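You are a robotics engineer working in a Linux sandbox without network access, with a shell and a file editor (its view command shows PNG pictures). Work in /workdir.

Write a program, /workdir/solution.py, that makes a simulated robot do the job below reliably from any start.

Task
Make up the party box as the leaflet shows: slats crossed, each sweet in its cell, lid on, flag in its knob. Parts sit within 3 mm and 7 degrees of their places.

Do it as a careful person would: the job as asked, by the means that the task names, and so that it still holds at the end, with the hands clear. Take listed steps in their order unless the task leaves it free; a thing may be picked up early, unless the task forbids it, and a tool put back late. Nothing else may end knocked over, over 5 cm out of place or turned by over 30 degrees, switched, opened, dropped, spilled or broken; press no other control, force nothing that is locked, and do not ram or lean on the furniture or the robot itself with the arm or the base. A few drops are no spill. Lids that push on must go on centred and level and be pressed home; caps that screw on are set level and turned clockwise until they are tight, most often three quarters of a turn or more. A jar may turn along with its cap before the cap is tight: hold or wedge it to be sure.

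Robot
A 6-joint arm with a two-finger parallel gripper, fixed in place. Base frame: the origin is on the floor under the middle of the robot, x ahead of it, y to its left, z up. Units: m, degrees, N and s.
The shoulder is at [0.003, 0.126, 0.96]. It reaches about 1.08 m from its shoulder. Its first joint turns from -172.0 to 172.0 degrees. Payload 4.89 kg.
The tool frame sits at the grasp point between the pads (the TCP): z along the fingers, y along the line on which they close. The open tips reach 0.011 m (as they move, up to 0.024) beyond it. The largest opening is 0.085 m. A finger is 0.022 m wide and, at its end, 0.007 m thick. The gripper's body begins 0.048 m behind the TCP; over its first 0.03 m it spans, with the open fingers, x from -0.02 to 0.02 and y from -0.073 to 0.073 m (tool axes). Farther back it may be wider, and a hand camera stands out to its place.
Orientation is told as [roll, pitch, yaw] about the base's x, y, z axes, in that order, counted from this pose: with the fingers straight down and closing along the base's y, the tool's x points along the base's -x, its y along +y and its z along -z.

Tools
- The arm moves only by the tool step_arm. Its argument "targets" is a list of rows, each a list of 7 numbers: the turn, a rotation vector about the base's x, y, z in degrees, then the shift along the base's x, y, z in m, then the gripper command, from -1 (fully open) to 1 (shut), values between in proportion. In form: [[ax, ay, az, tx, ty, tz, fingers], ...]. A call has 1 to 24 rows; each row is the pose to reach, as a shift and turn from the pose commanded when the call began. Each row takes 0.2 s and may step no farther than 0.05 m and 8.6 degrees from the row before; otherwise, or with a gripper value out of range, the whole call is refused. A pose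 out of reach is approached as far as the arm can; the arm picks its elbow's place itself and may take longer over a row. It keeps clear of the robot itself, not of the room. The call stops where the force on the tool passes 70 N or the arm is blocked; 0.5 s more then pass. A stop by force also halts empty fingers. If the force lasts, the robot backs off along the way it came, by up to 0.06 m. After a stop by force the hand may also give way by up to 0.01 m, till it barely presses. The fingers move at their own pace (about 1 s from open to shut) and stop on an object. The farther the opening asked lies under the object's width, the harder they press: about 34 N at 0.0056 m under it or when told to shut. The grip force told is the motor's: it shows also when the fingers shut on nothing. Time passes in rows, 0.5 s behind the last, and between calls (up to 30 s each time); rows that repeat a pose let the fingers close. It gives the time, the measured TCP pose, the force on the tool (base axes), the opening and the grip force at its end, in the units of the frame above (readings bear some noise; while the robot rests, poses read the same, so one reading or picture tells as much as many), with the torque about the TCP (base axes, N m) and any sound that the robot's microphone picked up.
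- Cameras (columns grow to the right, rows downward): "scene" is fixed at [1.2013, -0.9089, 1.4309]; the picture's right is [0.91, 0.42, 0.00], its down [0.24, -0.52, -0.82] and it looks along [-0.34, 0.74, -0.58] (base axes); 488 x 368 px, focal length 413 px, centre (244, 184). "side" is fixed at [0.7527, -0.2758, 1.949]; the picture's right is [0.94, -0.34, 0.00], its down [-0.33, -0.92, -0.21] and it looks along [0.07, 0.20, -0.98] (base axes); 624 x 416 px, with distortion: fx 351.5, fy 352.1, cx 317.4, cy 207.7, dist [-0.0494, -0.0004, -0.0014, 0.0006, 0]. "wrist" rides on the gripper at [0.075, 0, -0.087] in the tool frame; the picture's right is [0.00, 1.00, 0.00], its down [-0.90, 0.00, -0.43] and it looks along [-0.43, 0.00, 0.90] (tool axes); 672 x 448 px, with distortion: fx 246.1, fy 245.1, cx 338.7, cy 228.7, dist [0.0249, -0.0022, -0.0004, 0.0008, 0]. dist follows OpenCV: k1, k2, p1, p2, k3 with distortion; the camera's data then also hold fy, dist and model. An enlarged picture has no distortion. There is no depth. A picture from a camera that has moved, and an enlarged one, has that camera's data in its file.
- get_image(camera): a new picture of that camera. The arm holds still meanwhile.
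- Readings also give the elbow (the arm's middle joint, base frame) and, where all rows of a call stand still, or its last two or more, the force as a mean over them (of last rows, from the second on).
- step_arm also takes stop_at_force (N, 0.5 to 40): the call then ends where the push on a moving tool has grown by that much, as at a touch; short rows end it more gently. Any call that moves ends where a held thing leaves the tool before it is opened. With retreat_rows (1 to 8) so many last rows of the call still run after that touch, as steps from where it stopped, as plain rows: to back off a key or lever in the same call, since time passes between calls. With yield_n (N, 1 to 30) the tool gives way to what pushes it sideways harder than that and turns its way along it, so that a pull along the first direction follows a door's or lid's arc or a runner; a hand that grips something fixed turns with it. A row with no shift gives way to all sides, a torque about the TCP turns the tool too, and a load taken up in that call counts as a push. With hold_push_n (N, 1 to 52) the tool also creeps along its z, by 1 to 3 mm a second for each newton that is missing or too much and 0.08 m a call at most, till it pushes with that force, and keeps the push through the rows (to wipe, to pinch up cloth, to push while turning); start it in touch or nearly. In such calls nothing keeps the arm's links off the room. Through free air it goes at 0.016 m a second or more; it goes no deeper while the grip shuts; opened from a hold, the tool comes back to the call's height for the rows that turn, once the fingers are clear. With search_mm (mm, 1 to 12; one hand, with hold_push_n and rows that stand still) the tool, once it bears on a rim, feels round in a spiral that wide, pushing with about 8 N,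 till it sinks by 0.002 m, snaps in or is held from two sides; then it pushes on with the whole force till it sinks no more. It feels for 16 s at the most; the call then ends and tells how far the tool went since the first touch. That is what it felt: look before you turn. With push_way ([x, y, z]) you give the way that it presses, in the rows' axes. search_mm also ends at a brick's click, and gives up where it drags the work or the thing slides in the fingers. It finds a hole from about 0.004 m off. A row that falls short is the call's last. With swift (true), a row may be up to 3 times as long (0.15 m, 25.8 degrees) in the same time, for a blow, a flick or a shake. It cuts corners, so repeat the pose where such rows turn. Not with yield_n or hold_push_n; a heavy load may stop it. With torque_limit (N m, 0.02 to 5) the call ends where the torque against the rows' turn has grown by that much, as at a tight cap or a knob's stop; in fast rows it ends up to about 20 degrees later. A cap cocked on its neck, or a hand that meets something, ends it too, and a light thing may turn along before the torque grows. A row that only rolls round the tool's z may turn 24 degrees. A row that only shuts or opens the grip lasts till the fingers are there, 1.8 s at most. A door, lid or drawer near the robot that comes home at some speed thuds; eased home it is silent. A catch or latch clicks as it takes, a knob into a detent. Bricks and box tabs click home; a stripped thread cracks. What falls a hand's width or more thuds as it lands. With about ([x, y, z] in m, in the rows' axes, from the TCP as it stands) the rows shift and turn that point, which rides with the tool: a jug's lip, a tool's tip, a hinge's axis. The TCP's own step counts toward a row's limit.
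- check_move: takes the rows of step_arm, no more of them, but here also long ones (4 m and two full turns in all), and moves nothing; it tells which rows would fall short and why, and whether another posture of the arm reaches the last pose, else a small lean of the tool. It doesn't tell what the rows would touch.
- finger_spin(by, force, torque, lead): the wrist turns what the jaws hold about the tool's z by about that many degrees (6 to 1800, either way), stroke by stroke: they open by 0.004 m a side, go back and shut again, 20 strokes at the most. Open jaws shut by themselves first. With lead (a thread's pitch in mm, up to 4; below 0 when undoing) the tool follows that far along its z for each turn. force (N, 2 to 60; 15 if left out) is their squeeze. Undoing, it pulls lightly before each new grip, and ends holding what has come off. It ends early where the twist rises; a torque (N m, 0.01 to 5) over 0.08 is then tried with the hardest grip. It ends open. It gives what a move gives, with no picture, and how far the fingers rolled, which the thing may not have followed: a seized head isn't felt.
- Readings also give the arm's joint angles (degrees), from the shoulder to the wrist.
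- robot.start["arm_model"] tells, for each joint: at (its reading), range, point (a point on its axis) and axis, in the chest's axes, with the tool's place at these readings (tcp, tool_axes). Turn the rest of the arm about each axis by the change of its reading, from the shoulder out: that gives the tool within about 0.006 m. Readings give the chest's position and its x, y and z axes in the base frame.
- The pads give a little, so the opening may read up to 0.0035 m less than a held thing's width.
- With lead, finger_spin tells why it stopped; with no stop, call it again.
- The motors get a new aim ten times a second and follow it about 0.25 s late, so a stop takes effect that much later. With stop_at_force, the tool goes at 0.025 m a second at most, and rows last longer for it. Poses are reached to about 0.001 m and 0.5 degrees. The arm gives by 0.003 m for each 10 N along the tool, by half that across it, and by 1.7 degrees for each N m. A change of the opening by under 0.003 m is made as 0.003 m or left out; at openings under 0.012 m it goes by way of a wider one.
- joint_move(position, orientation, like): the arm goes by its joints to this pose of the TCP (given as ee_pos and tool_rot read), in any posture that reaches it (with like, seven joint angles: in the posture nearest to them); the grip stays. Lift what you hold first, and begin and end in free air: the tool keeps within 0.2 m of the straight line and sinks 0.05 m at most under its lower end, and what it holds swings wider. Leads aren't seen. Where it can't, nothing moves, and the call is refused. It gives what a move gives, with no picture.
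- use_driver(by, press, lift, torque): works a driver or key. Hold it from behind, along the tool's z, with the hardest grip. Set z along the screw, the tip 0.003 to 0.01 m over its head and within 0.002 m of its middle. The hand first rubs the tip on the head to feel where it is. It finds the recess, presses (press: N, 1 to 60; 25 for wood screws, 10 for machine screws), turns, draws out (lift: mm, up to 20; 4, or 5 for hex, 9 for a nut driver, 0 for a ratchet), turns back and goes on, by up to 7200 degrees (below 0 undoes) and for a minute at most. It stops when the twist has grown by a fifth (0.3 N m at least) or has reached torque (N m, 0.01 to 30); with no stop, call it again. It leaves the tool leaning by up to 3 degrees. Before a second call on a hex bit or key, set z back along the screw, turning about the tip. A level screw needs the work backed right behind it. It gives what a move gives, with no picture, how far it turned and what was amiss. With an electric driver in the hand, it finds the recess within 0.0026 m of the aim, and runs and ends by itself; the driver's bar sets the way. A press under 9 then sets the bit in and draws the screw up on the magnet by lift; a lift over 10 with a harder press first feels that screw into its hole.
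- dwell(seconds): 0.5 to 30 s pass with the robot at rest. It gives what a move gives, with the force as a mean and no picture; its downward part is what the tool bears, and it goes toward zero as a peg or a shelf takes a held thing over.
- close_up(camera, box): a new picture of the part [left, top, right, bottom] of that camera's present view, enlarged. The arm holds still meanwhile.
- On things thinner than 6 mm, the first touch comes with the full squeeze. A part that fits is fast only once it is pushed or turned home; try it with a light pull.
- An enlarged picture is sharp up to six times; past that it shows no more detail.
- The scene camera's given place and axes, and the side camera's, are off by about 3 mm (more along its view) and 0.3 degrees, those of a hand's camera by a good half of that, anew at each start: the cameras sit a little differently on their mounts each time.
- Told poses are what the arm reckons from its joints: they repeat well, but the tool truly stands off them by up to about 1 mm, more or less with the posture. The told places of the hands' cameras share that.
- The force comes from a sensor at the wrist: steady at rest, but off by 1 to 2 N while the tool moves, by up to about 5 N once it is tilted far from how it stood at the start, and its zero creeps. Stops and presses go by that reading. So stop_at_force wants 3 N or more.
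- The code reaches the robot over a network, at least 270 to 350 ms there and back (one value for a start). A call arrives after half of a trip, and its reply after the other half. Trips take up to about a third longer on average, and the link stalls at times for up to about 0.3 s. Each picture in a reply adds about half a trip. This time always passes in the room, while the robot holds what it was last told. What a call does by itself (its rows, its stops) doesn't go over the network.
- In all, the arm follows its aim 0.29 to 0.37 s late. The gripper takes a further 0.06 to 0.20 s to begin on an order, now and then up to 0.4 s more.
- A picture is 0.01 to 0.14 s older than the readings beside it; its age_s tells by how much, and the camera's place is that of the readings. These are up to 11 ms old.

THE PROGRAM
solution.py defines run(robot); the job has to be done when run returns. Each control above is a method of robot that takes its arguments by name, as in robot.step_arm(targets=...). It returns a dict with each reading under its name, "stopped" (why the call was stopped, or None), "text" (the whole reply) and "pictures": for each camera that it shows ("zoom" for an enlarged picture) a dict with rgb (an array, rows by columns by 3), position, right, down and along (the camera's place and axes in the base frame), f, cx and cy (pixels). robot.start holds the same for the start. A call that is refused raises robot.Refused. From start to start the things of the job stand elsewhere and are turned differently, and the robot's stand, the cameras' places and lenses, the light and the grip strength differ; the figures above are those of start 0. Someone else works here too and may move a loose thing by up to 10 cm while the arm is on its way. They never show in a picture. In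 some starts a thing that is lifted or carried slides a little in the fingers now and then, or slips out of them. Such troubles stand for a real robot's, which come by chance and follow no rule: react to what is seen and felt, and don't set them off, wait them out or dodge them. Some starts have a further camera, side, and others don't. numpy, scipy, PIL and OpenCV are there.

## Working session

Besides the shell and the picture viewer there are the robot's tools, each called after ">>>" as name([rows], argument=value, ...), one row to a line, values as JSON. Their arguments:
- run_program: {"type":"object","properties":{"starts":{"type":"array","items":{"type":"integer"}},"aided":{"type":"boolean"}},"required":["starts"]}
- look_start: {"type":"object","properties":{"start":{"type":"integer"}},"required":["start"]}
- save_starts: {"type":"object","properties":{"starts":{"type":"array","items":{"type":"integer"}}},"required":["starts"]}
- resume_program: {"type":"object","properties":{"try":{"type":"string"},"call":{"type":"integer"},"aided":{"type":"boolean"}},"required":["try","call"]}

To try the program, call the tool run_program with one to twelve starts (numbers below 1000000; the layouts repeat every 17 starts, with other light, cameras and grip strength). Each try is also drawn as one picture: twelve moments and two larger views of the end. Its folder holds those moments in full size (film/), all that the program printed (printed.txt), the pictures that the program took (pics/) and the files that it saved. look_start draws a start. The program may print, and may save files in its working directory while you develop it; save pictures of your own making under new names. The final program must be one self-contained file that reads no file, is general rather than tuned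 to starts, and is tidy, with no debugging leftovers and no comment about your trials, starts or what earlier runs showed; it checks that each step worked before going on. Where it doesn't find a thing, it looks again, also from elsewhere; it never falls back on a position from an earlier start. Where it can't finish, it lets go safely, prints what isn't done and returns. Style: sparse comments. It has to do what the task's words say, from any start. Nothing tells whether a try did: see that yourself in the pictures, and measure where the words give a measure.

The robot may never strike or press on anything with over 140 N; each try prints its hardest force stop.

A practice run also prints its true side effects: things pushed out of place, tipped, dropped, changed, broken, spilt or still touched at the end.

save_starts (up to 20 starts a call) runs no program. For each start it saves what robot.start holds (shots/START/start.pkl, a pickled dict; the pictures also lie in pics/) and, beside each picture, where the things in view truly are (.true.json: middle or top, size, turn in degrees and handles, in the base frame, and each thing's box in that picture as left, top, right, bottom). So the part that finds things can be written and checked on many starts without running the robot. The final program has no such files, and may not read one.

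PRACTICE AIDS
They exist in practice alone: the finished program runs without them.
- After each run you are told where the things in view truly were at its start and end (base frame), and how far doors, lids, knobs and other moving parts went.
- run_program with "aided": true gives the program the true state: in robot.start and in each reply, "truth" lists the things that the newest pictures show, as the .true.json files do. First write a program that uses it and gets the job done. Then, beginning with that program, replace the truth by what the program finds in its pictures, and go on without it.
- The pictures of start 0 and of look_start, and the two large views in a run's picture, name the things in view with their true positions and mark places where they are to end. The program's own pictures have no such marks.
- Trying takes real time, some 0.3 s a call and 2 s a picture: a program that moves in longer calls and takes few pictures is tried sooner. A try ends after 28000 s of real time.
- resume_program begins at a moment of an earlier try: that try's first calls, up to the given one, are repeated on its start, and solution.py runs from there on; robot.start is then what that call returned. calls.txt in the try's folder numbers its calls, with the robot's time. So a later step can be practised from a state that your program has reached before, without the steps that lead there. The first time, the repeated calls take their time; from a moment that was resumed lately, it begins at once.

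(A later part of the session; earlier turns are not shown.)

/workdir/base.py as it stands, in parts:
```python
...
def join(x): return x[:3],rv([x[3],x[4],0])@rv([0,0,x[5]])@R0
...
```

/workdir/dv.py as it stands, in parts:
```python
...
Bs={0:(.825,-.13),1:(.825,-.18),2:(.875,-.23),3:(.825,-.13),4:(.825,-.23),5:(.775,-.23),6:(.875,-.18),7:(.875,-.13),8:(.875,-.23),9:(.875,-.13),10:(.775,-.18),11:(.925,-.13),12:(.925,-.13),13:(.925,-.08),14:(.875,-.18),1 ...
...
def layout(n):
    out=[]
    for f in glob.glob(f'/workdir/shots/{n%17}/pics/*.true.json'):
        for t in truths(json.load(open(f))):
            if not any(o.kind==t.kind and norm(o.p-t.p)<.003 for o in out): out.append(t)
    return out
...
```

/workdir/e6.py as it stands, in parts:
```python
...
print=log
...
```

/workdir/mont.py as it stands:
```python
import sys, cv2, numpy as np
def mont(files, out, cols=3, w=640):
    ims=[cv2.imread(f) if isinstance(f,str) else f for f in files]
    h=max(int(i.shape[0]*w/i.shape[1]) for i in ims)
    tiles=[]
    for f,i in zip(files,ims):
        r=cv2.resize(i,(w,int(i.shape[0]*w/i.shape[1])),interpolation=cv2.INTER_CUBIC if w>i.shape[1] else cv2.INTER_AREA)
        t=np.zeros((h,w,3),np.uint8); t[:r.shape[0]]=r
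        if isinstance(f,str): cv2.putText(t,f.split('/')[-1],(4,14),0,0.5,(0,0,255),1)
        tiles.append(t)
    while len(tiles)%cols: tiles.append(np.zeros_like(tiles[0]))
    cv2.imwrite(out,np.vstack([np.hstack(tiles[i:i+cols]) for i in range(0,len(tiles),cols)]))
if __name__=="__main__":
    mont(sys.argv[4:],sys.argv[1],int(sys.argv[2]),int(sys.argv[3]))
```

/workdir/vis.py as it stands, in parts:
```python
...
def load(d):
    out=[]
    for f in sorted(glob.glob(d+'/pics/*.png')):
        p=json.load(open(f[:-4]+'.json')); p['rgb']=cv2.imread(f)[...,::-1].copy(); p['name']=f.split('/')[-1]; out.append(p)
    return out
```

```bash
cd /workdir; cat base.py logh.py wrap.py; cat kin.py
```

```text
import numpy as np, cv2, pickle
from scipy.spatial.transform import Rotation as Rot
np.set_printoptions(precision=4,suppress=True,linewidth=200)
R0=np.diag([-1.,1,-1]); Z=np.array([0,0,1.])
def rv(v): return Rot.from_rotvec(v).as_matrix()
def rot(axis,deg): return Rot.from_euler(axis,deg,degrees=True).as_matrix()
def ori(yaw,tilt=0,az=None):
    a=np.radians(yaw if az is None else az); k=np.array([np.sin(a),-np.cos(a),0])
    return rv(k*np.radians(tilt))@rot('z',yaw)@R0
def split(p,R):
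    k=np.cross(-Z,R[:,2]); s=np.linalg.norm(k); t=k*(np.arctan2(s,-R[2,2])/s if s>1e-9 else 0)
    M=rv(-t)@R@R0; az=np.arctan2(p[1],p[0]-.06)-.2
    return np.r_[p,t[:2],(np.arctan2(M[1,0],M[0,0])-az+np.pi)%(2*np.pi)-np.pi+az]
def join(x): return x[:3],rv([x[3],x[4],0])@rv([0,0,x[5]])@R0
def tip(w): return 0.0112+np.sqrt(.057**2-(w/2-.005)**2)-.0429
class Arm:
    def __init__(s,robot):
        s.robot=robot; s.take(robot.start); s.g=s.w if s.w>.083 else 0; s.shots=[]
    def take(s,r):
        s.r=r; s.p=np.array(r['ee_pos']); s.R=Rot.from_euler('xyz',r['tool_rot'],degrees=True).as_matrix()@R0
        s.w=r['grip_width']; s.f=np.array(r['ft_force']); return r
    def go(s,*way,grip=None,step=0.045,hold=0,**kw):
        if grip is not None: s.g=grip
        poses=[]; x=split(s.p,s.R); R=s.R
        for q,S in way:
            R=R if S is None else S; y=split(np.array(q,float),R); d=y-x
            n=max(1,int(np.ceil(max(np.linalg.norm(d[:3])/step,np.degrees(np.linalg.norm(d[3:]))/7.5))))
            poses+=[join(x+d*i/n) for i in range(1,n+1)]; x=y
        poses+=[join(x)]*hold
        for i in range(0,len(poses),24):
            rows=[[*np.degrees(Rot.from_matrix(S@s.R.T).as_rotvec()),*(q-s.p),np.clip(1-2*s.g/0.085,-1,1)] for q,S in poses[i:i+24]]
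            r=s.take(s.robot.step_arm(targets=[[float(x) for x in w] for w in rows],**kw))
            if r['stopped']: print('STOPPED',r['stopped']); break
        return r
    def grip(s,w):
        s.g=w; return s.take(s.robot.step_arm(targets=[[0,0,0,0,0,0,float(np.clip(1-2*w/.085,-1,1))]]))
    def say(s,t=''): print(t,s.p,np.round(s.r['tool_rot'],2),'F',s.f,'w',s.w,s.r['grip_force'],'t',s.r['time_s'])
    def pic(s,box=None,cam='wrist',tag=''):
        r=s.robot.get_image(camera=cam) if box is None else s.robot.close_up(camera=cam,box=[int(b) for b in box])
        p=dict(list(r['pictures'].values())[0]); p['tag']=tag; p['p']=s.p; p['R']=s.R; p['q']=s.r['joint angles']; p['w']=s.r['grip_width']
        s.truth=p['truth']=r.get('truth'); s.shots.append(p); return p
    def zoom(s,P,size,tag=''):
        c=s.p+s.R@np.array([0.075,0,-0.087]); A=s.R@np.array([[0,1,0],[-.9028,0,-.4299],[-.4299,0,.9028]]).T
        d=A.T@(np.array(P)-c); u,v=338.7+246.1*d[0]/d[2],228.7+245.1*d[1]/d[2]; h=max(37,246*size/2/d[2])
        h=min(h,224); u=np.clip(u,1.5*h,672-1.5*h); v=np.clip(v,h,448-h)
        return s.pic([u-1.5*h,v-h,u+1.5*h,v+h],tag=tag)
    def save(s): pickle.dump(s.shots,open('shots.pkl','wb'))
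def things(T,key): return [t for t in (T['things'] if isinstance(T,dict) else T) if key in t['name']]
LOG=[]
def log(*a): LOG.append(' '.join(str(x) for x in a)); open('log.txt','w').write('\n'.join(LOG)+'\n')
print=log
KNOWN=[]
def see(A,cam='wrist',tag=''):
    A.pic(cam=cam,tag=tag); note(A,A.truth,tag)
def note(A,T,tag):
    for t in things(T,''):
        if 'tilt' not in t or 'yaw' not in t: continue
        same=[k for k in KNOWN if k['name']==t['name']]
        k=min(same,key=lambda k:np.linalg.norm(np.subtract(k['centre'],t['centre']))) if same else None
        d=np.linalg.norm(np.subtract(k['centre'],t['centre'])) if k else 9
        if d>.0025 or abs(k['tilt']-t['tilt'])>2:
            if tag!='start': log('   NEW',tag,t['name'],t['centre'],t['yaw'],t['tilt'],'tool',(np.array(t['centre'])-A.p)@A.R)
            KNOWN.append(t)
def near(A,key,c):
    L=things(A.truth,key)
    return min(L,key=lambda q:np.linalg.norm(q['centre']-np.array(c))) if L else None
_run=run
def run(robot):
    import traceback
    try: _run(robot)
    except Exception: log(traceback.format_exc())
import numpy as np
from scipy.spatial.transform import Rotation as Rot
B0=np.array([0.06,0,0.96]); Z=np.array([0,0,1.])
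def ik(p,z,flip=1):
    """vectorised over z (N,3). returns dict of link points"""
    w3=p-0.242*z-B0
    r=np.hypot(w3[:,0],w3[:,1])
    q1=np.arctan2(w3[:,1],w3[:,0])-np.arcsin(0.134/r)
    e=np.stack([np.cos(q1),np.sin(q1),0*q1],1); a=np.stack([-np.sin(q1),np.cos(q1),0*q1],1)
    g=flip*np.cross(z,a); g/=np.linalg.norm(g,axis=1)[:,None]
    w1=w3-0.1*g-0.134*a
    x=(w1*e).sum(1); h=w1[:,2]; d=np.hypot(x,h)
    c=(d*d-0.425**2-0.392**2)/(2*0.425*0.392)
    ok=c<np.cos(np.radians(4))
    q4=np.arccos(np.clip(c,-1,1))
    q2=np.arctan2(x,h)-np.arctan2(0.392*np.sin(q4),0.425+0.392*np.cos(q4))
    el=0.425*(e*np.sin(q2)[:,None]+Z*np.cos(q2)[:,None])
    caps=[(0.138*a,el+0.138*a,0.05),(el+0.027*a,el+0.147*a,0.058),(el+0.007*a,w1+0.007*a,0.04),(w1-0.01*a,w1+0.13*a,0.04),(w1+0.134*a-0.01*g,w3+0.01*g,0.04),(w3-0.02*z,w3+0.16*z,0.042)]
    return ok,[(A+B0,B+B0,r) for A,B,r in caps],np.degrees(q4)
def clear(caps,cx,cy):
    o=np.array([cx+0.0965,cy,0.745]); up=np.array([-0.142,0,0.26]); L=np.linalg.norm(up); up/=L; n=np.cross([0,1,0],up)
    best=9
    for A,B,r in caps:
        for t in np.linspace(0,1,25):
            P=A+(B-A)*t-o
            s=P@up; dd=np.sqrt((s-np.clip(s,0,L))**2+(P[:,1]-np.clip(P[:,1],-.21,.21))**2+(P@n)**2)-r
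            best=np.minimum(best,dd)
            best=np.minimum(best,P[:,2]+0.745-r-0.752)
    return best
```

```bash
cd /workdir; cat e6.py e7.py; python -c "
import pickle
s=pickle.load(open('shots/0/start.pkl','rb'))
print({k:v for k,v in s.items() if k not in('pictures','text','truth')})
"
```

```text
LOG=[]
def log(*a): LOG.append(' '.join(str(x) for x in a)); open('log.txt','w').write('\n'.join(LOG)+'\n')
print=log
KNOWN=[]
def see(A,cam='wrist',tag=''):
    A.pic(cam=cam,tag=tag); note(A,A.truth,tag)
def note(A,T,tag):
    for t in things(T,''):
        if 'tilt' not in t or 'yaw' not in t: continue
        same=[k for k in KNOWN if k['name']==t['name']]
        k=min(same,key=lambda k:np.linalg.norm(np.subtract(k['centre'],t['centre']))) if same else None
        d=np.linalg.norm(np.subtract(k['centre'],t['centre'])) if k else 9
        if d>.0025 or abs(k['tilt']-t['tilt'])>2:
            if tag!='start': log('   NEW',tag,t['name'],t['centre'],t['yaw'],t['tilt'],'tool',(np.array(t['centre'])-A.p)@A.R)
            KNOWN.append(t)
def near(A,key,c):
    L=things(A.truth,key)
    return min(L,key=lambda q:np.linalg.norm(q['centre']-np.array(c))) if L else None
def run(robot):
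    A=Arm(robot); T=robot.start['truth']; note(A,T,'start')
    sl=sorted(t['centre'] for t in things(T,'slat')); B=np.array([sl[0][0]+0.065,sl[0][1]-0.295,0.7575])
    A.go(([A.p[0],A.p[1],1.1],None),([B[0]-.05,B[1],1.05],ori(0))); see(A,tag='start')
    for c,d,yaw in zip(sl,([-.028,0],[.028,0],[0,-.028],[0,.028]),(90,90,0,0)):
      for k in range(3):
        zt=.764+tip(.003); log('slat',c,A.r['time_s'])
        A.go(([A.p[0],A.p[1],.88],None),([c[0],c[1],.88],ori(0)),grip=.02); see(A,tag='pre'); t=near(A,'slat',c); c=t['centre']
        if 20<t['tilt']<160: break
        A.go(([c[0],c[1],.81],None)); A.go(([c[0],c[1],zt],None),step=.008); A.grip(0)
        A.go(([c[0],c[1],.81],None),step=.01)
        if A.w<.001: log('  LOST lift',A.p); see(A,tag='lost'); continue
        P=B+[*d,0]; z0=zt+.0055
        A.go(([c[0],c[1],.86],None),([P[0],P[1],.86],ori(yaw)),([P[0],P[1],z0+.04],None))
        if A.w<.001: log('  LOST carry',A.p); see(A,tag='lost'); continue
        see(A,tag='over'); u=-A.R[:,0]; Rt=ori(yaw,-4)
        C=np.array([P[0],P[1],0]); off=np.array([0,0,zt-.764])@ori(yaw)
        def at(s,h,R): return (C+u*s+[0,0,.7695+h]+R@off,R)
        A.go(at(-.003,.036,Rt),at(-.003,.0285,Rt),at(.0015,.0285,Rt),at(.0015,.0285,Rt),at(.001,.022,ori(yaw)),at(0,.015,ori(yaw)),step=.004); A.say('  toe')
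        A.go(([P[0],P[1],z0-.003],None),step=.004,stop_at_force=8); A.say(f' in {A.p[2]-z0:.4f}')
        A.grip(.015); A.go(([P[0],P[1],.88],None)); see(A,tag='after'); break
    cells={'choc':[(-1,-1),(1,-1),(-1,1),(1,1)],'cocon':[(-1,0),(1,0)],'straw':[(0,0)],'fudge':[(0,-1),(0,1)]}
    for key in cells:
      for t,ce in zip(things(T,key),cells[key]):
        c=np.array(t['centre'])
        for k in range(3):
            if np.hypot(c[0]-.06,c[1])>.86 or c[0]<B[0]-.165: break
            log(key,c,A.r['time_s'])
            A.go(([A.p[0],A.p[1],.87],None),([c[0],c[1],.87],ori(0)),grip=.05); see(A,tag='pre'); t=near(A,key,c)
            if t is None or t['tilt']>20: break
            c=np.array(t['centre']); h=.005+tip(.036)
            A.go(([c[0],c[1],.82],None)); A.go(([c[0],c[1],t['foot_top_z'][0]+h],None),step=.008); A.grip(.029); A.say(' grip')
            A.go(([c[0],c[1],.83],None),step=.02)
            if A.w<.0305: log('  LOST lift',A.p); see(A,tag='lost'); continue
            P=B+np.array([*ce,0])*.056
            yaw=45 if cells[key].index(ce)%2 else 0; A.go(([P[0],P[1],.83],ori(yaw)))
            if A.w<.0305: log('  LOST carry',A.p); see(A,tag='lost'); continue
            see(A,tag='over')
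            A.go(([P[0],P[1],.815],None)); A.go(([P[0],P[1],P[2]+h+.001],None),step=.006,stop_at_force=3); A.say(f' down {yaw} {ce} tip {A.p[2]-tip(A.w):.4f}'); A.grip(A.w+.003); A.say(' open'); A.go(([P[0],P[1],.87],None),step=.02); see(A,tag='after'); break
    t=things(T,'lid')[0]
    for k in range(3):
        c=np.array(t['centre']); log('lid',c); tl=10 if np.hypot(c[0]-.06,c[1])>.86 else 0
        y=(t['yaw']+30+45)%90-75
        A.go(([A.p[0],A.p[1],.9],None),([c[0],c[1],.9],ori(y,tl)),grip=.045); see(A,tag='pre'); t=near(A,'lid',c); c=np.array(t['centre']); y=(t['yaw']+30+45)%90-75
        G=np.array([c[0],c[1],t['foot_top_z'][1]-.014]); R=ori(y,tl); P=G-R[:,2]*tip(.024)
        A.go((P+[0,0,.03],R)); A.go((P,R),step=.01); A.grip(0); A.say('lid'); A.go((P+[0,0,.09],None),step=.02)
        if A.w<.01: log('  LOST lift',A.p); see(A,tag='lost'); continue
        R=ori(0,tl); P=np.array([B[0],B[1],.8245-.014])-R[:,2]*tip(.024)
        A.go((P+[0,0,.09],R),(P+[0,0,.04],R))
        if A.w<.01: log('  LOST carry',A.p); see(A,tag='lost'); continue
        see(A,tag='over'); A.go((P-[0,0,.004],R),step=.004,stop_at_force=15); A.say(f' on {A.p-P}'); A.grip(.045); A.go((P+[0,0,.1],None)); see(A,tag='after'); break
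    L=near(A,'lid',B); t=things(T,'flag')[0]
    for k in range(3):
        c=np.array(t['centre']); log('flag',c); zt=.818+tip(.003)
        A.go(([c[0],c[1],.93],ori(90)),grip=.03); see(A,tag='pre'); t=near(A,'flag',c); c=np.array(t['centre'])
        A.go(([c[0],c[1],zt],None),step=.01); A.grip(0); A.go(([c[0],c[1],.95],None),step=.02)
        if A.w<.001: log('  LOST lift',A.p); see(A,tag='lost'); continue
        z0=zt+L['foot_top_z'][1]-.752
        A.go(([B[0],B[1],.95],None),([B[0],B[1],z0+.005],None))
        if A.w<.001: log('  LOST carry',A.p); see(A,tag='lost'); continue
        see(A,tag='over'); A.go(([B[0],B[1],z0-.025],None),step=.003,stop_at_force=4); A.say(f' in {A.p[2]-z0:.4f}'); A.grip(.03); A.go((A.p+[0,0,.08],None)); see(A,tag='after'); break
    see(A,'scene','end'); A.save()
def run(robot):
    A=Arm(robot); T=robot.start['truth']; note(A,T,'start')
    sl=sorted(t['centre'] for t in things(T,'slat')); B=np.array([sl[0][0]+0.065,sl[0][1]-0.295,0.7575])
    top=np.array([B[0]-.315-.0455,B[1],1.005]); R=ori(90,28.6,0); z=R[:,2]
    A.go(([A.p[0],A.p[1],1.12],None),(top-z*.11,R),grip=.04); see(A,tag='start'); A.go((top-z*.05,R)); A.pic(tag='leaf')
    G=top+z*(.025-tip(.003)); A.go((G,R),step=.01,stop_at_force=4); A.say('in'); A.grip(0); A.say('grip'); log(A.r['wrist_torque'])
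    A.go((G+[0,0,.008],R),step=.004); A.say('lift'); log(A.r['wrist_torque']); see(A,tag='lift')
    A.go((G+[0,-.38,.008],R),step=.02); A.say('moved'); log(A.r['wrist_torque']); see(A,tag='moved')
    A.go((G+[0,-.38,0],R),step=.004); A.say('down'); A.grip(.04); A.go((top+[0,-.38,0]-z*.08,R)); see(A,tag='aside'); see(A,'scene',tag='aside')
    c=sl[0]; zt=.764+tip(.003)
    A.go(([c[0],c[1],1.1],ori(0)),([c[0],c[1],.81],None),grip=.02); A.go(([c[0],c[1],zt],None),step=.008); A.grip(0); A.go(([c[0],c[1],.86],None))
    R=ori(90,25,180); P=np.array([B[0]-.135,B[1]-.02,.768]); A.go(([P[0],P[1],.86],ori(90)),(P-R[:,2]*tip(.003),R)); A.grip(.04); A.go(([P[0],P[1],.87],ori(90))); see(A,tag='flat')
    t=near(A,'slat',P); c=np.array(t['centre']); log(t); y=(t['yaw']-90+90)%180-90+90
    h=tip(.024)+.0005
    A.go(([c[0],c[1],.79],ori(y))); A.go(([c[0],c[1],.752+h],None),step=.004); A.say('edge'); A.grip(.018); A.say('edge'); A.go(([c[0],c[1],.82],None),step=.01); A.say('up'); see(A,tag='edgeheld')
    f=np.radians(50); R=ori(90,50,0); ex=B[0]-.205
    low=np.array([ex-.012/np.tan(f),B[1],.74]); mid=low+.012*np.array([np.cos(f),0,np.sin(f)])+[0,0,.007]; P=mid-R[:,2]*h
    A.go((P+[0,0,.05],R)); A.go((P,R),step=.006,stop_at_force=4); A.say(f'lean {A.p-P}'); A.grip(.028); A.say('open'); A.go((P-R[:,2]*.03+[0,0,.02],R),step=.01); A.go(([ex,B[1],.85],ori(90))); see(A,tag='lean'); A.zoom([ex,B[1],.75],.1,'lean')
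    A.go(([ex-.03,B[1],.80],ori(0)),grip=.06); zt=.7412+tip(.06)
    A.go(([ex-.03,B[1],zt],None),step=.008); A.go(([ex-.011-.0068,B[1],zt],None),step=.002); A.say('push'); A.go(([ex-.025,B[1],zt],None),([ex-.025,B[1],.8],None),step=.01)
    A.go(([ex,B[1],.85],ori(90)),grip=.02); see(A,tag='steep'); A.zoom([ex,B[1],.75],.1,'steep')
    zt=.7535+tip(.003); A.go(([ex-.001,B[1],.8],None)); A.go(([ex-.001,B[1],zt],None),step=.006); A.grip(0); A.say('regrasp'); A.go(([ex,B[1],.85],None),step=.01); see(A,tag='held'); A.say('held')
    A.save()
{'stopped': None, 'time_s': 0.0, 'ee_pos': [0.3671, 0.2857, 1.0292], 'tool_rot': [0.0, 0.1, 0.0], 'ft_force': [0.0, 0.0, 0.0], 'wrist_torque': [0.0, 0.0, 0.0], 'grip_width': 0.0851, 'grip_force': 0.1, 'joint angles': [24.3, -10.8, 0.0, 116.5, 105.6, 90.0, 24.3], 'elbow': [-0.0162, -0.026, 1.3772], 'chest position': [0.0001, -0.0001, 0.96], 'chest axes': [[1.0, -0.0002, 0.0], [0.0002, 1.0, 0.0], [0.0, 0.0, 1.0]], 'arm_model': {'at': [24.29, -10.81, 0.0, 116.49, 105.62, 89.96, 24.3], 'range': [[-170.0, 170.0], [-95.0, 112.0], [0.0, 0.0], [2.0, 164.0], [-66.0, 273.0], [-170.0, 170.0], [-175.0, 175.0]], 'point': [[0.06, 0.0, 0.0], [0.0032, 0.1258, 0.0], [0.0032, 0.1258, 0.0], [-0.0155, -0.0264, 0.4175], [0.3285, 0.1289, 0.3115], [0.2762, 0.2446, 0.3115], [0.3672, 0.2858, 0.2114]], 'axis': [[0.0, 0.0, 1.0], [-0.4114, 0.9115, 0.0], [0.0, 0.0, 0.0], [-0.4114, 0.9115, 0.0], [0.4114, -0.9115, 0.0], [-0.9115, -0.4114, 0.0011], [-0.0013, 0.0002, -1.0]], 'slides': [False, False, False, False, False, False, False], 'tcp': [0.3671, 0.2858, 0.0693], 'tool_axes': [[-1.0, 0.0001, 0.0013], [0.0001, 1.0, 0.0002], [-0.0013, 0.0002, -1.0]]}}
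```

View /workdir/start0/pics/000_scene.png

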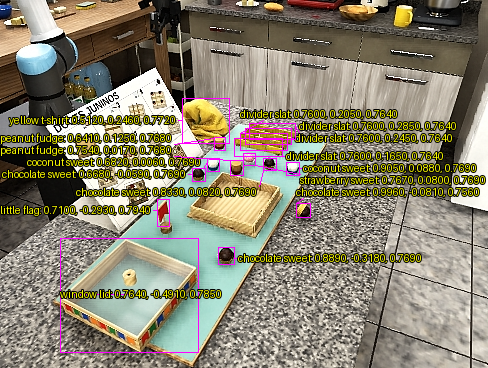

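```bash
cd /workdir; cat > t14.py <<'E'
from dv import *
for n in range(17):
    s=pickle.load(open(f'shots/{n}/start.pkl','rb'))
    L=layout(n); B=Bs[n]
    print(n,B,s['ee_pos'],s['chest position'],list(s['pictures']))
    print('   ',' '.join(f"{t.kind[:4]}({t.p[0]:.3f},{t.p[1]:.3f},{t.p[2]:.3f}|r{np.hypot(t.p[0]-.06,t.p[1]):.2f}{'|T%d'%t.true_tilt if t.true_tilt>8 else ''})" for t in L if t.kind in CELLS or t.kind=='lid'))
E
OMP_NUM_THREADS=1 python t14.py; cat shots/0/pics/000_scene.true.json | head -c 2500
```

```text
0 (0.825, -0.13) [0.3671, 0.2857, 1.0292] [0.0001, -0.0001, 0.96] ['scene', 'wrist', 'side']
    choc(0.996,-0.081,0.756|r0.94|T108) choc(0.668,-0.059,0.769|r0.61) choc(0.833,0.082,0.769|r0.78) choc(0.889,-0.318,0.769|r0.89) coco(0.905,0.088,0.769|r0.85) coco(0.682,0.006,0.769|r0.62) fudg(0.754,0.017,0.768|r0.69) fudg(0.641,0.125,0.768|r0.59) stra(0.767,0.080,0.769|r0.71) lid(0.764,-0.491,0.752|r0.86)
1 (0.825, -0.18) [0.4883, 0.2509, 1.0271] [-0.0001, -0.0, 0.96] ['scene', 'wrist', 'side']
    choc(0.981,0.054,0.757|r0.92|T108) choc(0.747,0.308,0.757|r0.75) choc(0.682,-0.086,0.769|r0.63) choc(0.815,-0.327,0.769|r0.82) coco(0.975,-0.101,0.757|r0.92) coco(0.766,0.028,0.769|r0.71) fudg(0.830,-0.032,0.768|r0.77) fudg(0.680,0.045,0.768|r0.62) stra(0.661,-0.020,0.769|r0.60) lid(0.797,-0.508,0.752|r0.90)
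2 (0.875, -0.23) [0.5607, -0.1567, 1.0482] [-0.0001, 0.0003, 0.9599] ['scene', 'wrist', 'side']
    choc(0.917,-0.379,0.769|r0.94) choc(0.880,-0.088,0.769|r0.82) choc(0.693,-0.058,0.769|r0.64) choc(1.046,-0.148,0.757|r1.00|T108) coco(0.910,-0.015,0.769|r0.85) coco(0.813,-0.077,0.769|r0.76) fudg(0.798,0.000,0.768|r0.74) fudg(0.710,0.006,0.768|r0.65) stra(0.719,-0.127,0.769|r0.67) lid(0.825,-0.584,0.752|r0.96)
3 (0.825, -0.13) [0.5611, -0.2164, 0.9917] [0.0, 0.0002, 0.96] ['scene', 'wrist', 'side']
    choc(0.760,-0.262,0.769|r0.75) choc(0.749,0.349,0.757|r0.77) choc(0.680,0.025,0.769|r0.62) choc(0.891,0.018,0.769|r0.83) coco(0.970,0.053,0.757|r0.91) coco(0.750,0.025,0.769|r0.69) fudg(0.820,0.025,0.768|r0.76) fudg(0.647,0.107,0.768|r0.60) stra(0.750,0.095,0.769|r0.70) lid(0.834,-0.464,0.752|r0.90)
4 (0.825, -0.23) [0.5107, 0.2304, 0.991] [-0.0002, 0.0, 0.96] ['scene', 'wrist', 'side']
    choc(0.904,-0.051,0.769|r0.85) choc(0.825,0.017,0.769|r0.77) choc(0.694,-0.102,0.769|r0.64) choc(0.947,-0.371,0.769|r0.96) coco(0.926,0.007,0.769|r0.87) coco(0.750,-0.075,0.769|r0.69) fudg(0.820,-0.075,0.768|r0.76) fudg(0.645,0.006,0.768|r0.59) stra(0.750,-0.005,0.769|r0.69) lid(0.862,-0.553,0.752|r0.97)
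5 (0.775, -0.23) [0.6081, 0.173, 1.0496] [0.0001, 0.0, 0.9599] ['scene', 'wrist', 'side']
    choc(0.918,-0.014,0.757|r0.86) choc(0.761,-0.055,0.769|r0.70) choc(0.678,-0.055,0.769|r0.62) choc(0.944,-0.270,0.756|r0.92|T108) coco(0.936,-0.152,0.756|r0.89|T108) coco(0.625,-0.154,0.769|r0.59) fudg(0.720,0.006,0.768|r0.66) fudg(0.642,0.026,0.768|r0.58) stra(0.705,0.259,0.757|r0.70) lid(0.738,-0.585,0.752|r0.90)
6 (0.875, -0.18) [0.5218, -0.1714, 1.0359] [-0.0, 0.0001, 0.96] ['scene', 'wrist', 'side']
    choc(1.041,0.067,0.756|r0.98|T108) choc(0.775,0.311,0.757|r0.78) choc(0.693,-0.076,0.769|r0.64) choc(0.966,-0.414,0.769|r1.00) coco(1.029,-0.037,0.757|r0.97|T108) coco(0.814,-0.013,0.769|r0.75) fudg(0.877,-0.045,0.768|r0.82) fudg(0.745,-0.011,0.768|r0.69) stra(0.840,0.316,0.757|r0.84) lid(0.822,-0.507,0.752|r0.92)
7 (0.875, -0.13) [0.6078, 0.1789, 1.0701] [0.0001, 0.0, 0.9599] ['scene', 'wrist', 'side']
    choc(1.018,0.051,0.757|r0.96) choc(0.825,0.080,0.769|r0.77) choc(0.749,0.012,0.769|r0.69) choc(0.951,-0.369,0.769|r0.96) coco(1.039,-0.079,0.757|r0.98) coco(0.806,0.010,0.769|r0.75) fudg(0.870,0.025,0.768|r0.81) fudg(0.749,0.333,0.756|r0.77) stra(0.852,0.328,0.757|r0.86) lid(0.766,-0.497,0.752|r0.86)
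8 (0.875, -0.23) [0.4403, -0.117, 1.0969] [0.0001, 0.0001, 0.9599] ['scene', 'wrist', 'side']
    choc(1.037,-0.245,0.757|r1.01) choc(0.705,-0.001,0.769|r0.65) choc(0.748,-0.056,0.769|r0.69) choc(0.975,-0.368,0.769|r0.99) coco(0.978,-0.001,0.769|r0.92) coco(0.800,-0.075,0.769|r0.74) fudg(0.870,-0.075,0.768|r0.81) fudg(0.773,0.231,0.756|r0.75) stra(0.718,-0.151,0.769|r0.68) lid(0.826,-0.584,0.752|r0.96)
9 (0.875, -0.13) [0.638, 0.0956, 1.0198] [0.0001, 0.0003, 0.96] ['scene', 'wrist', 'side']
    choc(0.973,0.029,0.769|r0.91) choc(0.870,0.095,0.769|r0.82) choc(0.732,-0.010,0.769|r0.67) choc(1.034,-0.091,0.757|r0.98) coco(1.029,0.100,0.757|r0.97|T108) coco(0.800,0.025,0.769|r0.74) fudg(0.872,0.010,0.768|r0.81) fudg(0.716,0.110,0.768|r0.67) stra(0.800,0.095,0.769|r0.75) lid(0.831,-0.470,0.752|r0.90)
10 (0.775, -0.18) [0.5247, -0.3065, 1.0501] [0.0001, -0.0, 0.9601] ['scene', 'wrist', 'side']
    choc(0.918,-0.167,0.757|r0.87) choc(0.588,-0.090,0.769|r0.54) choc(0.630,-0.025,0.769|r0.57) choc(0.840,-0.430,0.769|r0.89) coco(0.918,-0.009,0.757|r0.86) coco(0.616,0.029,0.769|r0.56) fudg(0.723,-0.037,0.768|r0.66) fudg(0.698,0.074,0.768|r0.64) stra(0.742,0.288,0.757|r0.74) lid(0.654,-0.542,0.752|r0.80)
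11 (0.925, -0.13) [0.513, 0.2025, 1.0977] [-0.0001, -0.0001, 0.96] ['scene', 'wrist', 'side']
    choc(1.049,0.079,0.769|r0.99) choc(0.920,0.120,0.769|r0.87) choc(0.764,0.028,0.769|r0.70) choc(0.959,-0.286,0.769|r0.94) coco(1.086,-0.081,0.757|r1.03) coco(0.850,0.025,0.769|r0.79) fudg(0.920,0.025,0.768|r0.86) fudg(0.772,-0.049,0.768|r0.71) stra(0.787,0.121,0.769|r0.74) lid(0.874,-0.489,0.752|r0.95)
12 (0.925, -0.13) [0.5651, -0.0162, 1.0677] [0.0001, 0.0001, 0.96] ['scene', 'wrist', 'side']
    choc(1.072,-0.046,0.757|r1.01) choc(0.908,0.125,0.769|r0.86) choc(0.780,-0.045,0.769|r0.72) choc(1.002,-0.422,0.769|r1.03) coco(1.094,0.044,0.757|r1.03|T108) coco(0.864,0.024,0.769|r0.80) fudg(0.920,0.025,0.768|r0.86) fudg(0.748,0.102,0.768|r0.70) stra(0.850,0.095,0.769|r0.80) lid(0.850,-0.450,0.752|r0.91)
13 (0.925, -0.08) [0.4323, -0.0664, 1.0145] [0.0001, 0.0, 0.9599] ['scene', 'wrist', 'side']
    choc(1.047,0.089,0.769|r0.99) choc(0.920,0.145,0.769|r0.87) choc(0.786,-0.001,0.769|r0.73) choc(1.094,-0.216,0.756|r1.06|T108) coco(0.981,0.082,0.769|r0.92) coco(0.784,0.087,0.769|r0.73) fudg(0.899,0.058,0.768|r0.84) fudg(0.749,0.171,0.768|r0.71) stra(0.788,0.396,0.757|r0.83) lid(0.878,-0.418,0.752|r0.92)
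14 (0.875, -0.18) [0.5534, -0.0874, 1.0725] [-0.0, 0.0, 0.96] ['scene', 'wrist', 'side']
    choc(0.964,0.028,0.769|r0.90) choc(0.794,-0.023,0.769|r0.73) choc(0.695,-0.073,0.769|r0.64) choc(0.852,-0.359,0.769|r0.87) coco(1.035,0.069,0.757|r0.98) coco(0.763,0.286,0.757|r0.76) fudg(0.870,-0.025,0.768|r0.81) fudg(0.782,0.054,0.768|r0.72) stra(0.860,0.279,0.757|r0.85) lid(0.845,-0.545,0.752|r0.96)
15 (0.825, -0.28) [0.5558, -0.0707, 1.0858] [0.0001, 0.0, 0.9599] ['scene', 'wrist', 'side']
    choc(0.835,-0.440,0.769|r0.89) choc(0.694,0.186,0.757|r0.66) choc(0.729,-0.092,0.769|r0.68) choc(0.930,-0.503,0.769|r1.00) coco(0.944,-0.064,0.769|r0.89) coco(0.676,-0.201,0.769|r0.65) fudg(0.832,-0.098,0.768|r0.78) fudg(0.733,-0.025,0.768|r0.67) stra(0.796,0.186,0.757|r0.76) lid(0.753,-0.635,0.752|r0.94)
16 (0.875, -0.23) [0.4779, 0.2594, 1.0809] [0.0, -0.0001, 0.9602] ['scene', 'wrist', 'side']
    choc(1.018,-0.097,0.757|r0.96) choc(0.728,0.237,0.757|r0.71) choc(0.723,-0.128,0.769|r0.68) choc(0.956,-0.506,0.769|r1.03) coco(1.032,-0.171,0.757|r0.99) coco(0.813,-0.070,0.769|r0.76) fudg(0.742,0.027,0.768|r0.68) fudg(0.787,0.245,0.756|r0.77) stra(0.819,-0.007,0.769|r0.76) lid(0.757,-0.584,0.752|r0.91)
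{"time_s": 0.0, "things": [{"name": "divider slat", "centre": [0.76, 0.165, 0.764], "size": [0.167, 0.003, 0.024], "yaw": 180.0, "tilt": 0, "foot_top_z": [0.752, 0.776], "box": [234, 138, 282, 156]}, {"name": "divider slat", "centre": [0.76, 0.205, 0.764], "size": [0.167, 0.003, 0.024], "yaw": 180.0, "tilt": 0, "foot_top_z": [0.752, 0.776], "box": [240, 133, 287, 150]}, {"name": "divider slat", "centre": [0.76, 0.245, 0.764], "size": [0.167, 0.003, 0.024], "yaw": 180.0, "tilt": 180, "foot_top_z": [0.752, 0.776], "box": [245, 128, 291, 144]}, {"name": "divider slat", "centre": [0.76, 0.285, 0.764], "size": [0.167, 0.003, 0.024], "yaw": 180.0, "tilt": 180, "foot_top_z": [0.752, 0.776], "box": [249, 123, 295, 139]}, {"name": "chocolate sweet", "centre": [0.996, -0.081, 0.756], "size": [0.037, 0.037, 0.034], "yaw": -71.0, "tilt": 108, "foot_top_z": [0.727, 0.786], "box": [296, 203, 310, 217]}, {"name": "chocolate sweet", "centre": [0.668, -0.059, 0.769], "size": [0.037, 0.037, 0.034], "yaw": 89.0, "tilt": 0, "foot_top_z": [0.752, 0.786], "box": [192, 168, 205, 181]}, {"name": "chocolate sweet", "centre": [0.833, 0.082, 0.769], "size": [0.037, 0.037, 0.034], "yaw": -92.0, "tilt": 0, "foot_top_z": [0.752, 0.786], "box": [263, 158, 276, 170]}, {"name": "chocolate sweet", "centre": [0.889, -0.318, 0.769], "size": [0.037, 0.037, 0.034], "yaw": -67.0, "tilt": 0, "foot_top_z": [0.752, 0.786], "box": [218, 247, 234, 264]}, {"name": "coconut sweet", "centre": [0.905, 0.088, 0.769], "size": [0.037, 0.037, 0.034], "yaw": -165.0, "tilt": 0, "foot_top_z": [0.752, 0.786], "box": [286, 162, 299, 175]}, {"name": "coconut sweet", "centre": [0.682, 0.006, 0.769], "size": [0.037, 0.037, 0.034], "yaw": -168.0, "tilt": 0, "foot_top_z": [0.752, 0.786], "box": [207, 158, 219, 171]}, {"name": "peanut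 fudge", "centre": [0.754, 0.017, 0.768], "size": [0.037, 0.037, 0.033], "yaw": 59.0, "tilt": 0, "foot_top_z": [0.752, 0.785], "box": [230, 160, 243, 175]}, {"name": "peanut fudge", "centre": [0.641, 0.125, 0.768], "size": [0.037, 0.037, 0.033], "yaw": -5.0, "tilt": 0, "foot_top_z": [0.752, 0.785], "box": [214, 137, 225, 150]}, {"name": "strawberry sweet", "centre": [0.767, 0.08, 0.769], "size": [0.037, 0.037, 0.034], "yaw": -91.0, "tilt": 0, "foot_top_z": [0.752, 0.786], "box": [243, 153, 255, 165]}, {"name": "window lid", "centre": [0.764, -0.491, 0.785], "size": [0.189, 0.189, 0.067], "yaw": 87.0, "tilt": 0, "foot_top_z": [0.752, 0.819], "box": [60, 238, 198, 352]}, {"name": "little fl
```

```bash
cd /workdir; cat e8.py; ls runs; for d in runs/016*; do echo $d; cat $d/log.txt | cut -c1-220 | head -90; done
```

```text
def run(robot):
    A=Arm(robot); T=robot.start['truth']
    sl=sorted(t['centre'] for t in things(T,'slat')); B=np.array([sl[0][0]+0.065,sl[0][1]-0.295,0.7575])
    A.go(([A.p[0],A.p[1],1.12],None))
    for P,R in(([B[0]-.13,B[1]+.33,1.09],ori(0,8)),([B[0]-.13,B[1],1.09],ori(0,8)),([B[0]-.13,B[1]-.3,1.09],ori(0,8)),([.78,B[1]-.1,1.06],ori(90)),([.82,B[1]+.15,1.06],ori(-90))):
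        A.go((P,R),grip=.085); A.pic(tag='over')
    r=robot.get_image(camera='wrist'); log([k for k in r],A.r['tool_rot'],A.r['ee_pos'],A.r['joint angles'])
    A.go(([B[0],B[1],.85],ori(0))); A.pic([180,190,498,402],tag='fb'); A.pic(tag='box'); A.zoom([B[0]-.084,B[1]+.028,.78],.03,'groove'); A.go(([B[0]-.005,B[1]+.028,.85],ori(0)));A.zoom([B[0]-.084,B[1]+.028,.78],.03,'groove')
    A.go(([B[0],B[1],.88],ori(0)),grip=.02)
    def mv(d,rows=1,**kw):
        p,R=A.p,A.R; d=np.array(d,float)
        A.take(robot.step_arm(targets=[[0,0,0,*map(float,d*(i+1)/rows),.5] for i in range(rows)],**kw))
        return np.r_[(A.p-p-d)*1000,np.degrees(Rot.from_matrix(A.R@R.T).as_rotvec())]
    for name,d,rows,kw in(('zero',[0,0,0],1,{}),('x.3',[.0003,0,0],1,{}),('y.3',[0,.0003,0],1,{}),('x1',[.001,0,0],1,{}),('z3',[0,0,-.003],1,{}),('z10',[0,0,-.01],3,{}),('z10f',[0,0,-.01],3,{'stop_at_force':4}),('z30',[0,0,-.03],2,{}),('y40',[0,.04,0],2,{})):
        E=np.array([mv(np.array(d)*(1 if i%4<2 or abs(sum(d))<.002 else -1)*(-1 if name=='z30' else 1),rows,**kw) for i in range(8)])
        log(name,'mean',E.mean(0).round(2),'sd',E.std(0).round(2),'x',E[:,0].round(1),'y',E[:,1].round(1))
    A.save()
002_start3
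003_start3
004_start3
005_start3
006_start0
006_start10
006_start3
006_start5
007_start1
007_start10
007_start5
008_start3
009_start3
011_start3
012_start3
013_start0
013_start1
013_start10
013_start20
013_start37
013_start5
014_start3
015_start12
016_start2
runs/016_start2
['stopped', 'text', 'taken', 'truth', 'pictures'] [0.1, 0.4, -89.9] [0.8203, -0.0799, 1.0603] [-16.2, 37.8, 0.0, 51.3, 89.1, 89.6, 73.7]
zero mean [ 0.   -0.01  0.    0.    0.    0.  ] sd [0.   0.09 0.   0.   0.   0.  ] x [0. 0. 0. 0. 0. 0. 0. 0.] y [-0.1  0.1 -0.1  0.1  0.  -0.1  0.1 -0.1]
x.3 mean [-0.03  0.05  0.01  0.    0.    0.  ] sd [0.36 0.27 0.08 0.   0.   0.  ] x [-0.3  0.3 -0.3  0.4 -0.3 -0.3  0.6 -0.3] y [ 0.1  0.3  0.  -0.5  0.   0.   0.5  0. ]
y.3 mean [ 0.01 -0.11 -0.04  0.    0.    0.  ] sd [0.43 0.33 0.1  0.   0.   0.  ] x [ 0.   0.   0.   0.9 -0.8  0.   0.   0. ] y [-0.3 -0.3 -0.3  0.5  0.4 -0.3 -0.4 -0.2]
x1 mean [0.09 0.09 0.05 0.   0.   0.  ] sd [0.38 0.47 0.17 0.   0.   0.  ] x [-0.3  0.2  0.2 -0.6  0.4 -0.2  0.5  0.5] y [ 0.8 -0.2  0.5 -0.7 -0.1  0.6 -0.1 -0.1]
z3 mean [-0.02  0.    0.01  0.    0.    0.  ] sd [0.08 0.1  0.25 0.   0.   0.  ] x [-0.1  0.  -0.1  0.   0.1  0.1 -0.1 -0.1] y [ 0.1  0.   0.  -0.2  0.   0.1  0.1 -0.1]
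z10 mean [0.01 0.01 0.01 0.   0.   0.  ] sd [0.2  0.26 0.42 0.   0.   0.  ] x [ 0.1  0.1 -0.4  0.   0.3  0.1 -0.2  0.1] y [ 0.2 -0.4  0.4 -0.1 -0.2 -0.2  0.2  0.2]
z10f mean [-0.02 -0.04 -0.02  0.    0.    0.  ] sd [0.28 0.3  0.65 0.   0.05 0.  ] x [-0.3 -0.4  0.5  0.   0.   0.1 -0.3  0.2] y [ 0.  -0.6  0.5 -0.2  0.2 -0.2  0.   0. ]
z30 mean [-0.03  0.01  0.01  0.    0.    0.  ] sd [0.16 0.15 0.25 0.   0.   0.  ] x [-0.1 -0.3  0.1  0.2 -0.2  0.   0.   0.1] y [ 0.2  0.1 -0.2 -0.1  0.2  0.1 -0.2  0. ]
y40 mean [-0.01  0.01  0.04  0.01 -0.   -0.  ] sd [0.45 0.35 0.55 0.13 0.05 0.  ] x [-0.7  0.4 -0.5  0.7 -0.1  0.  -0.3  0.4] y [ 0.3  0.2 -0.4  0.1  0.2  0.  -0.7  0.4]
```

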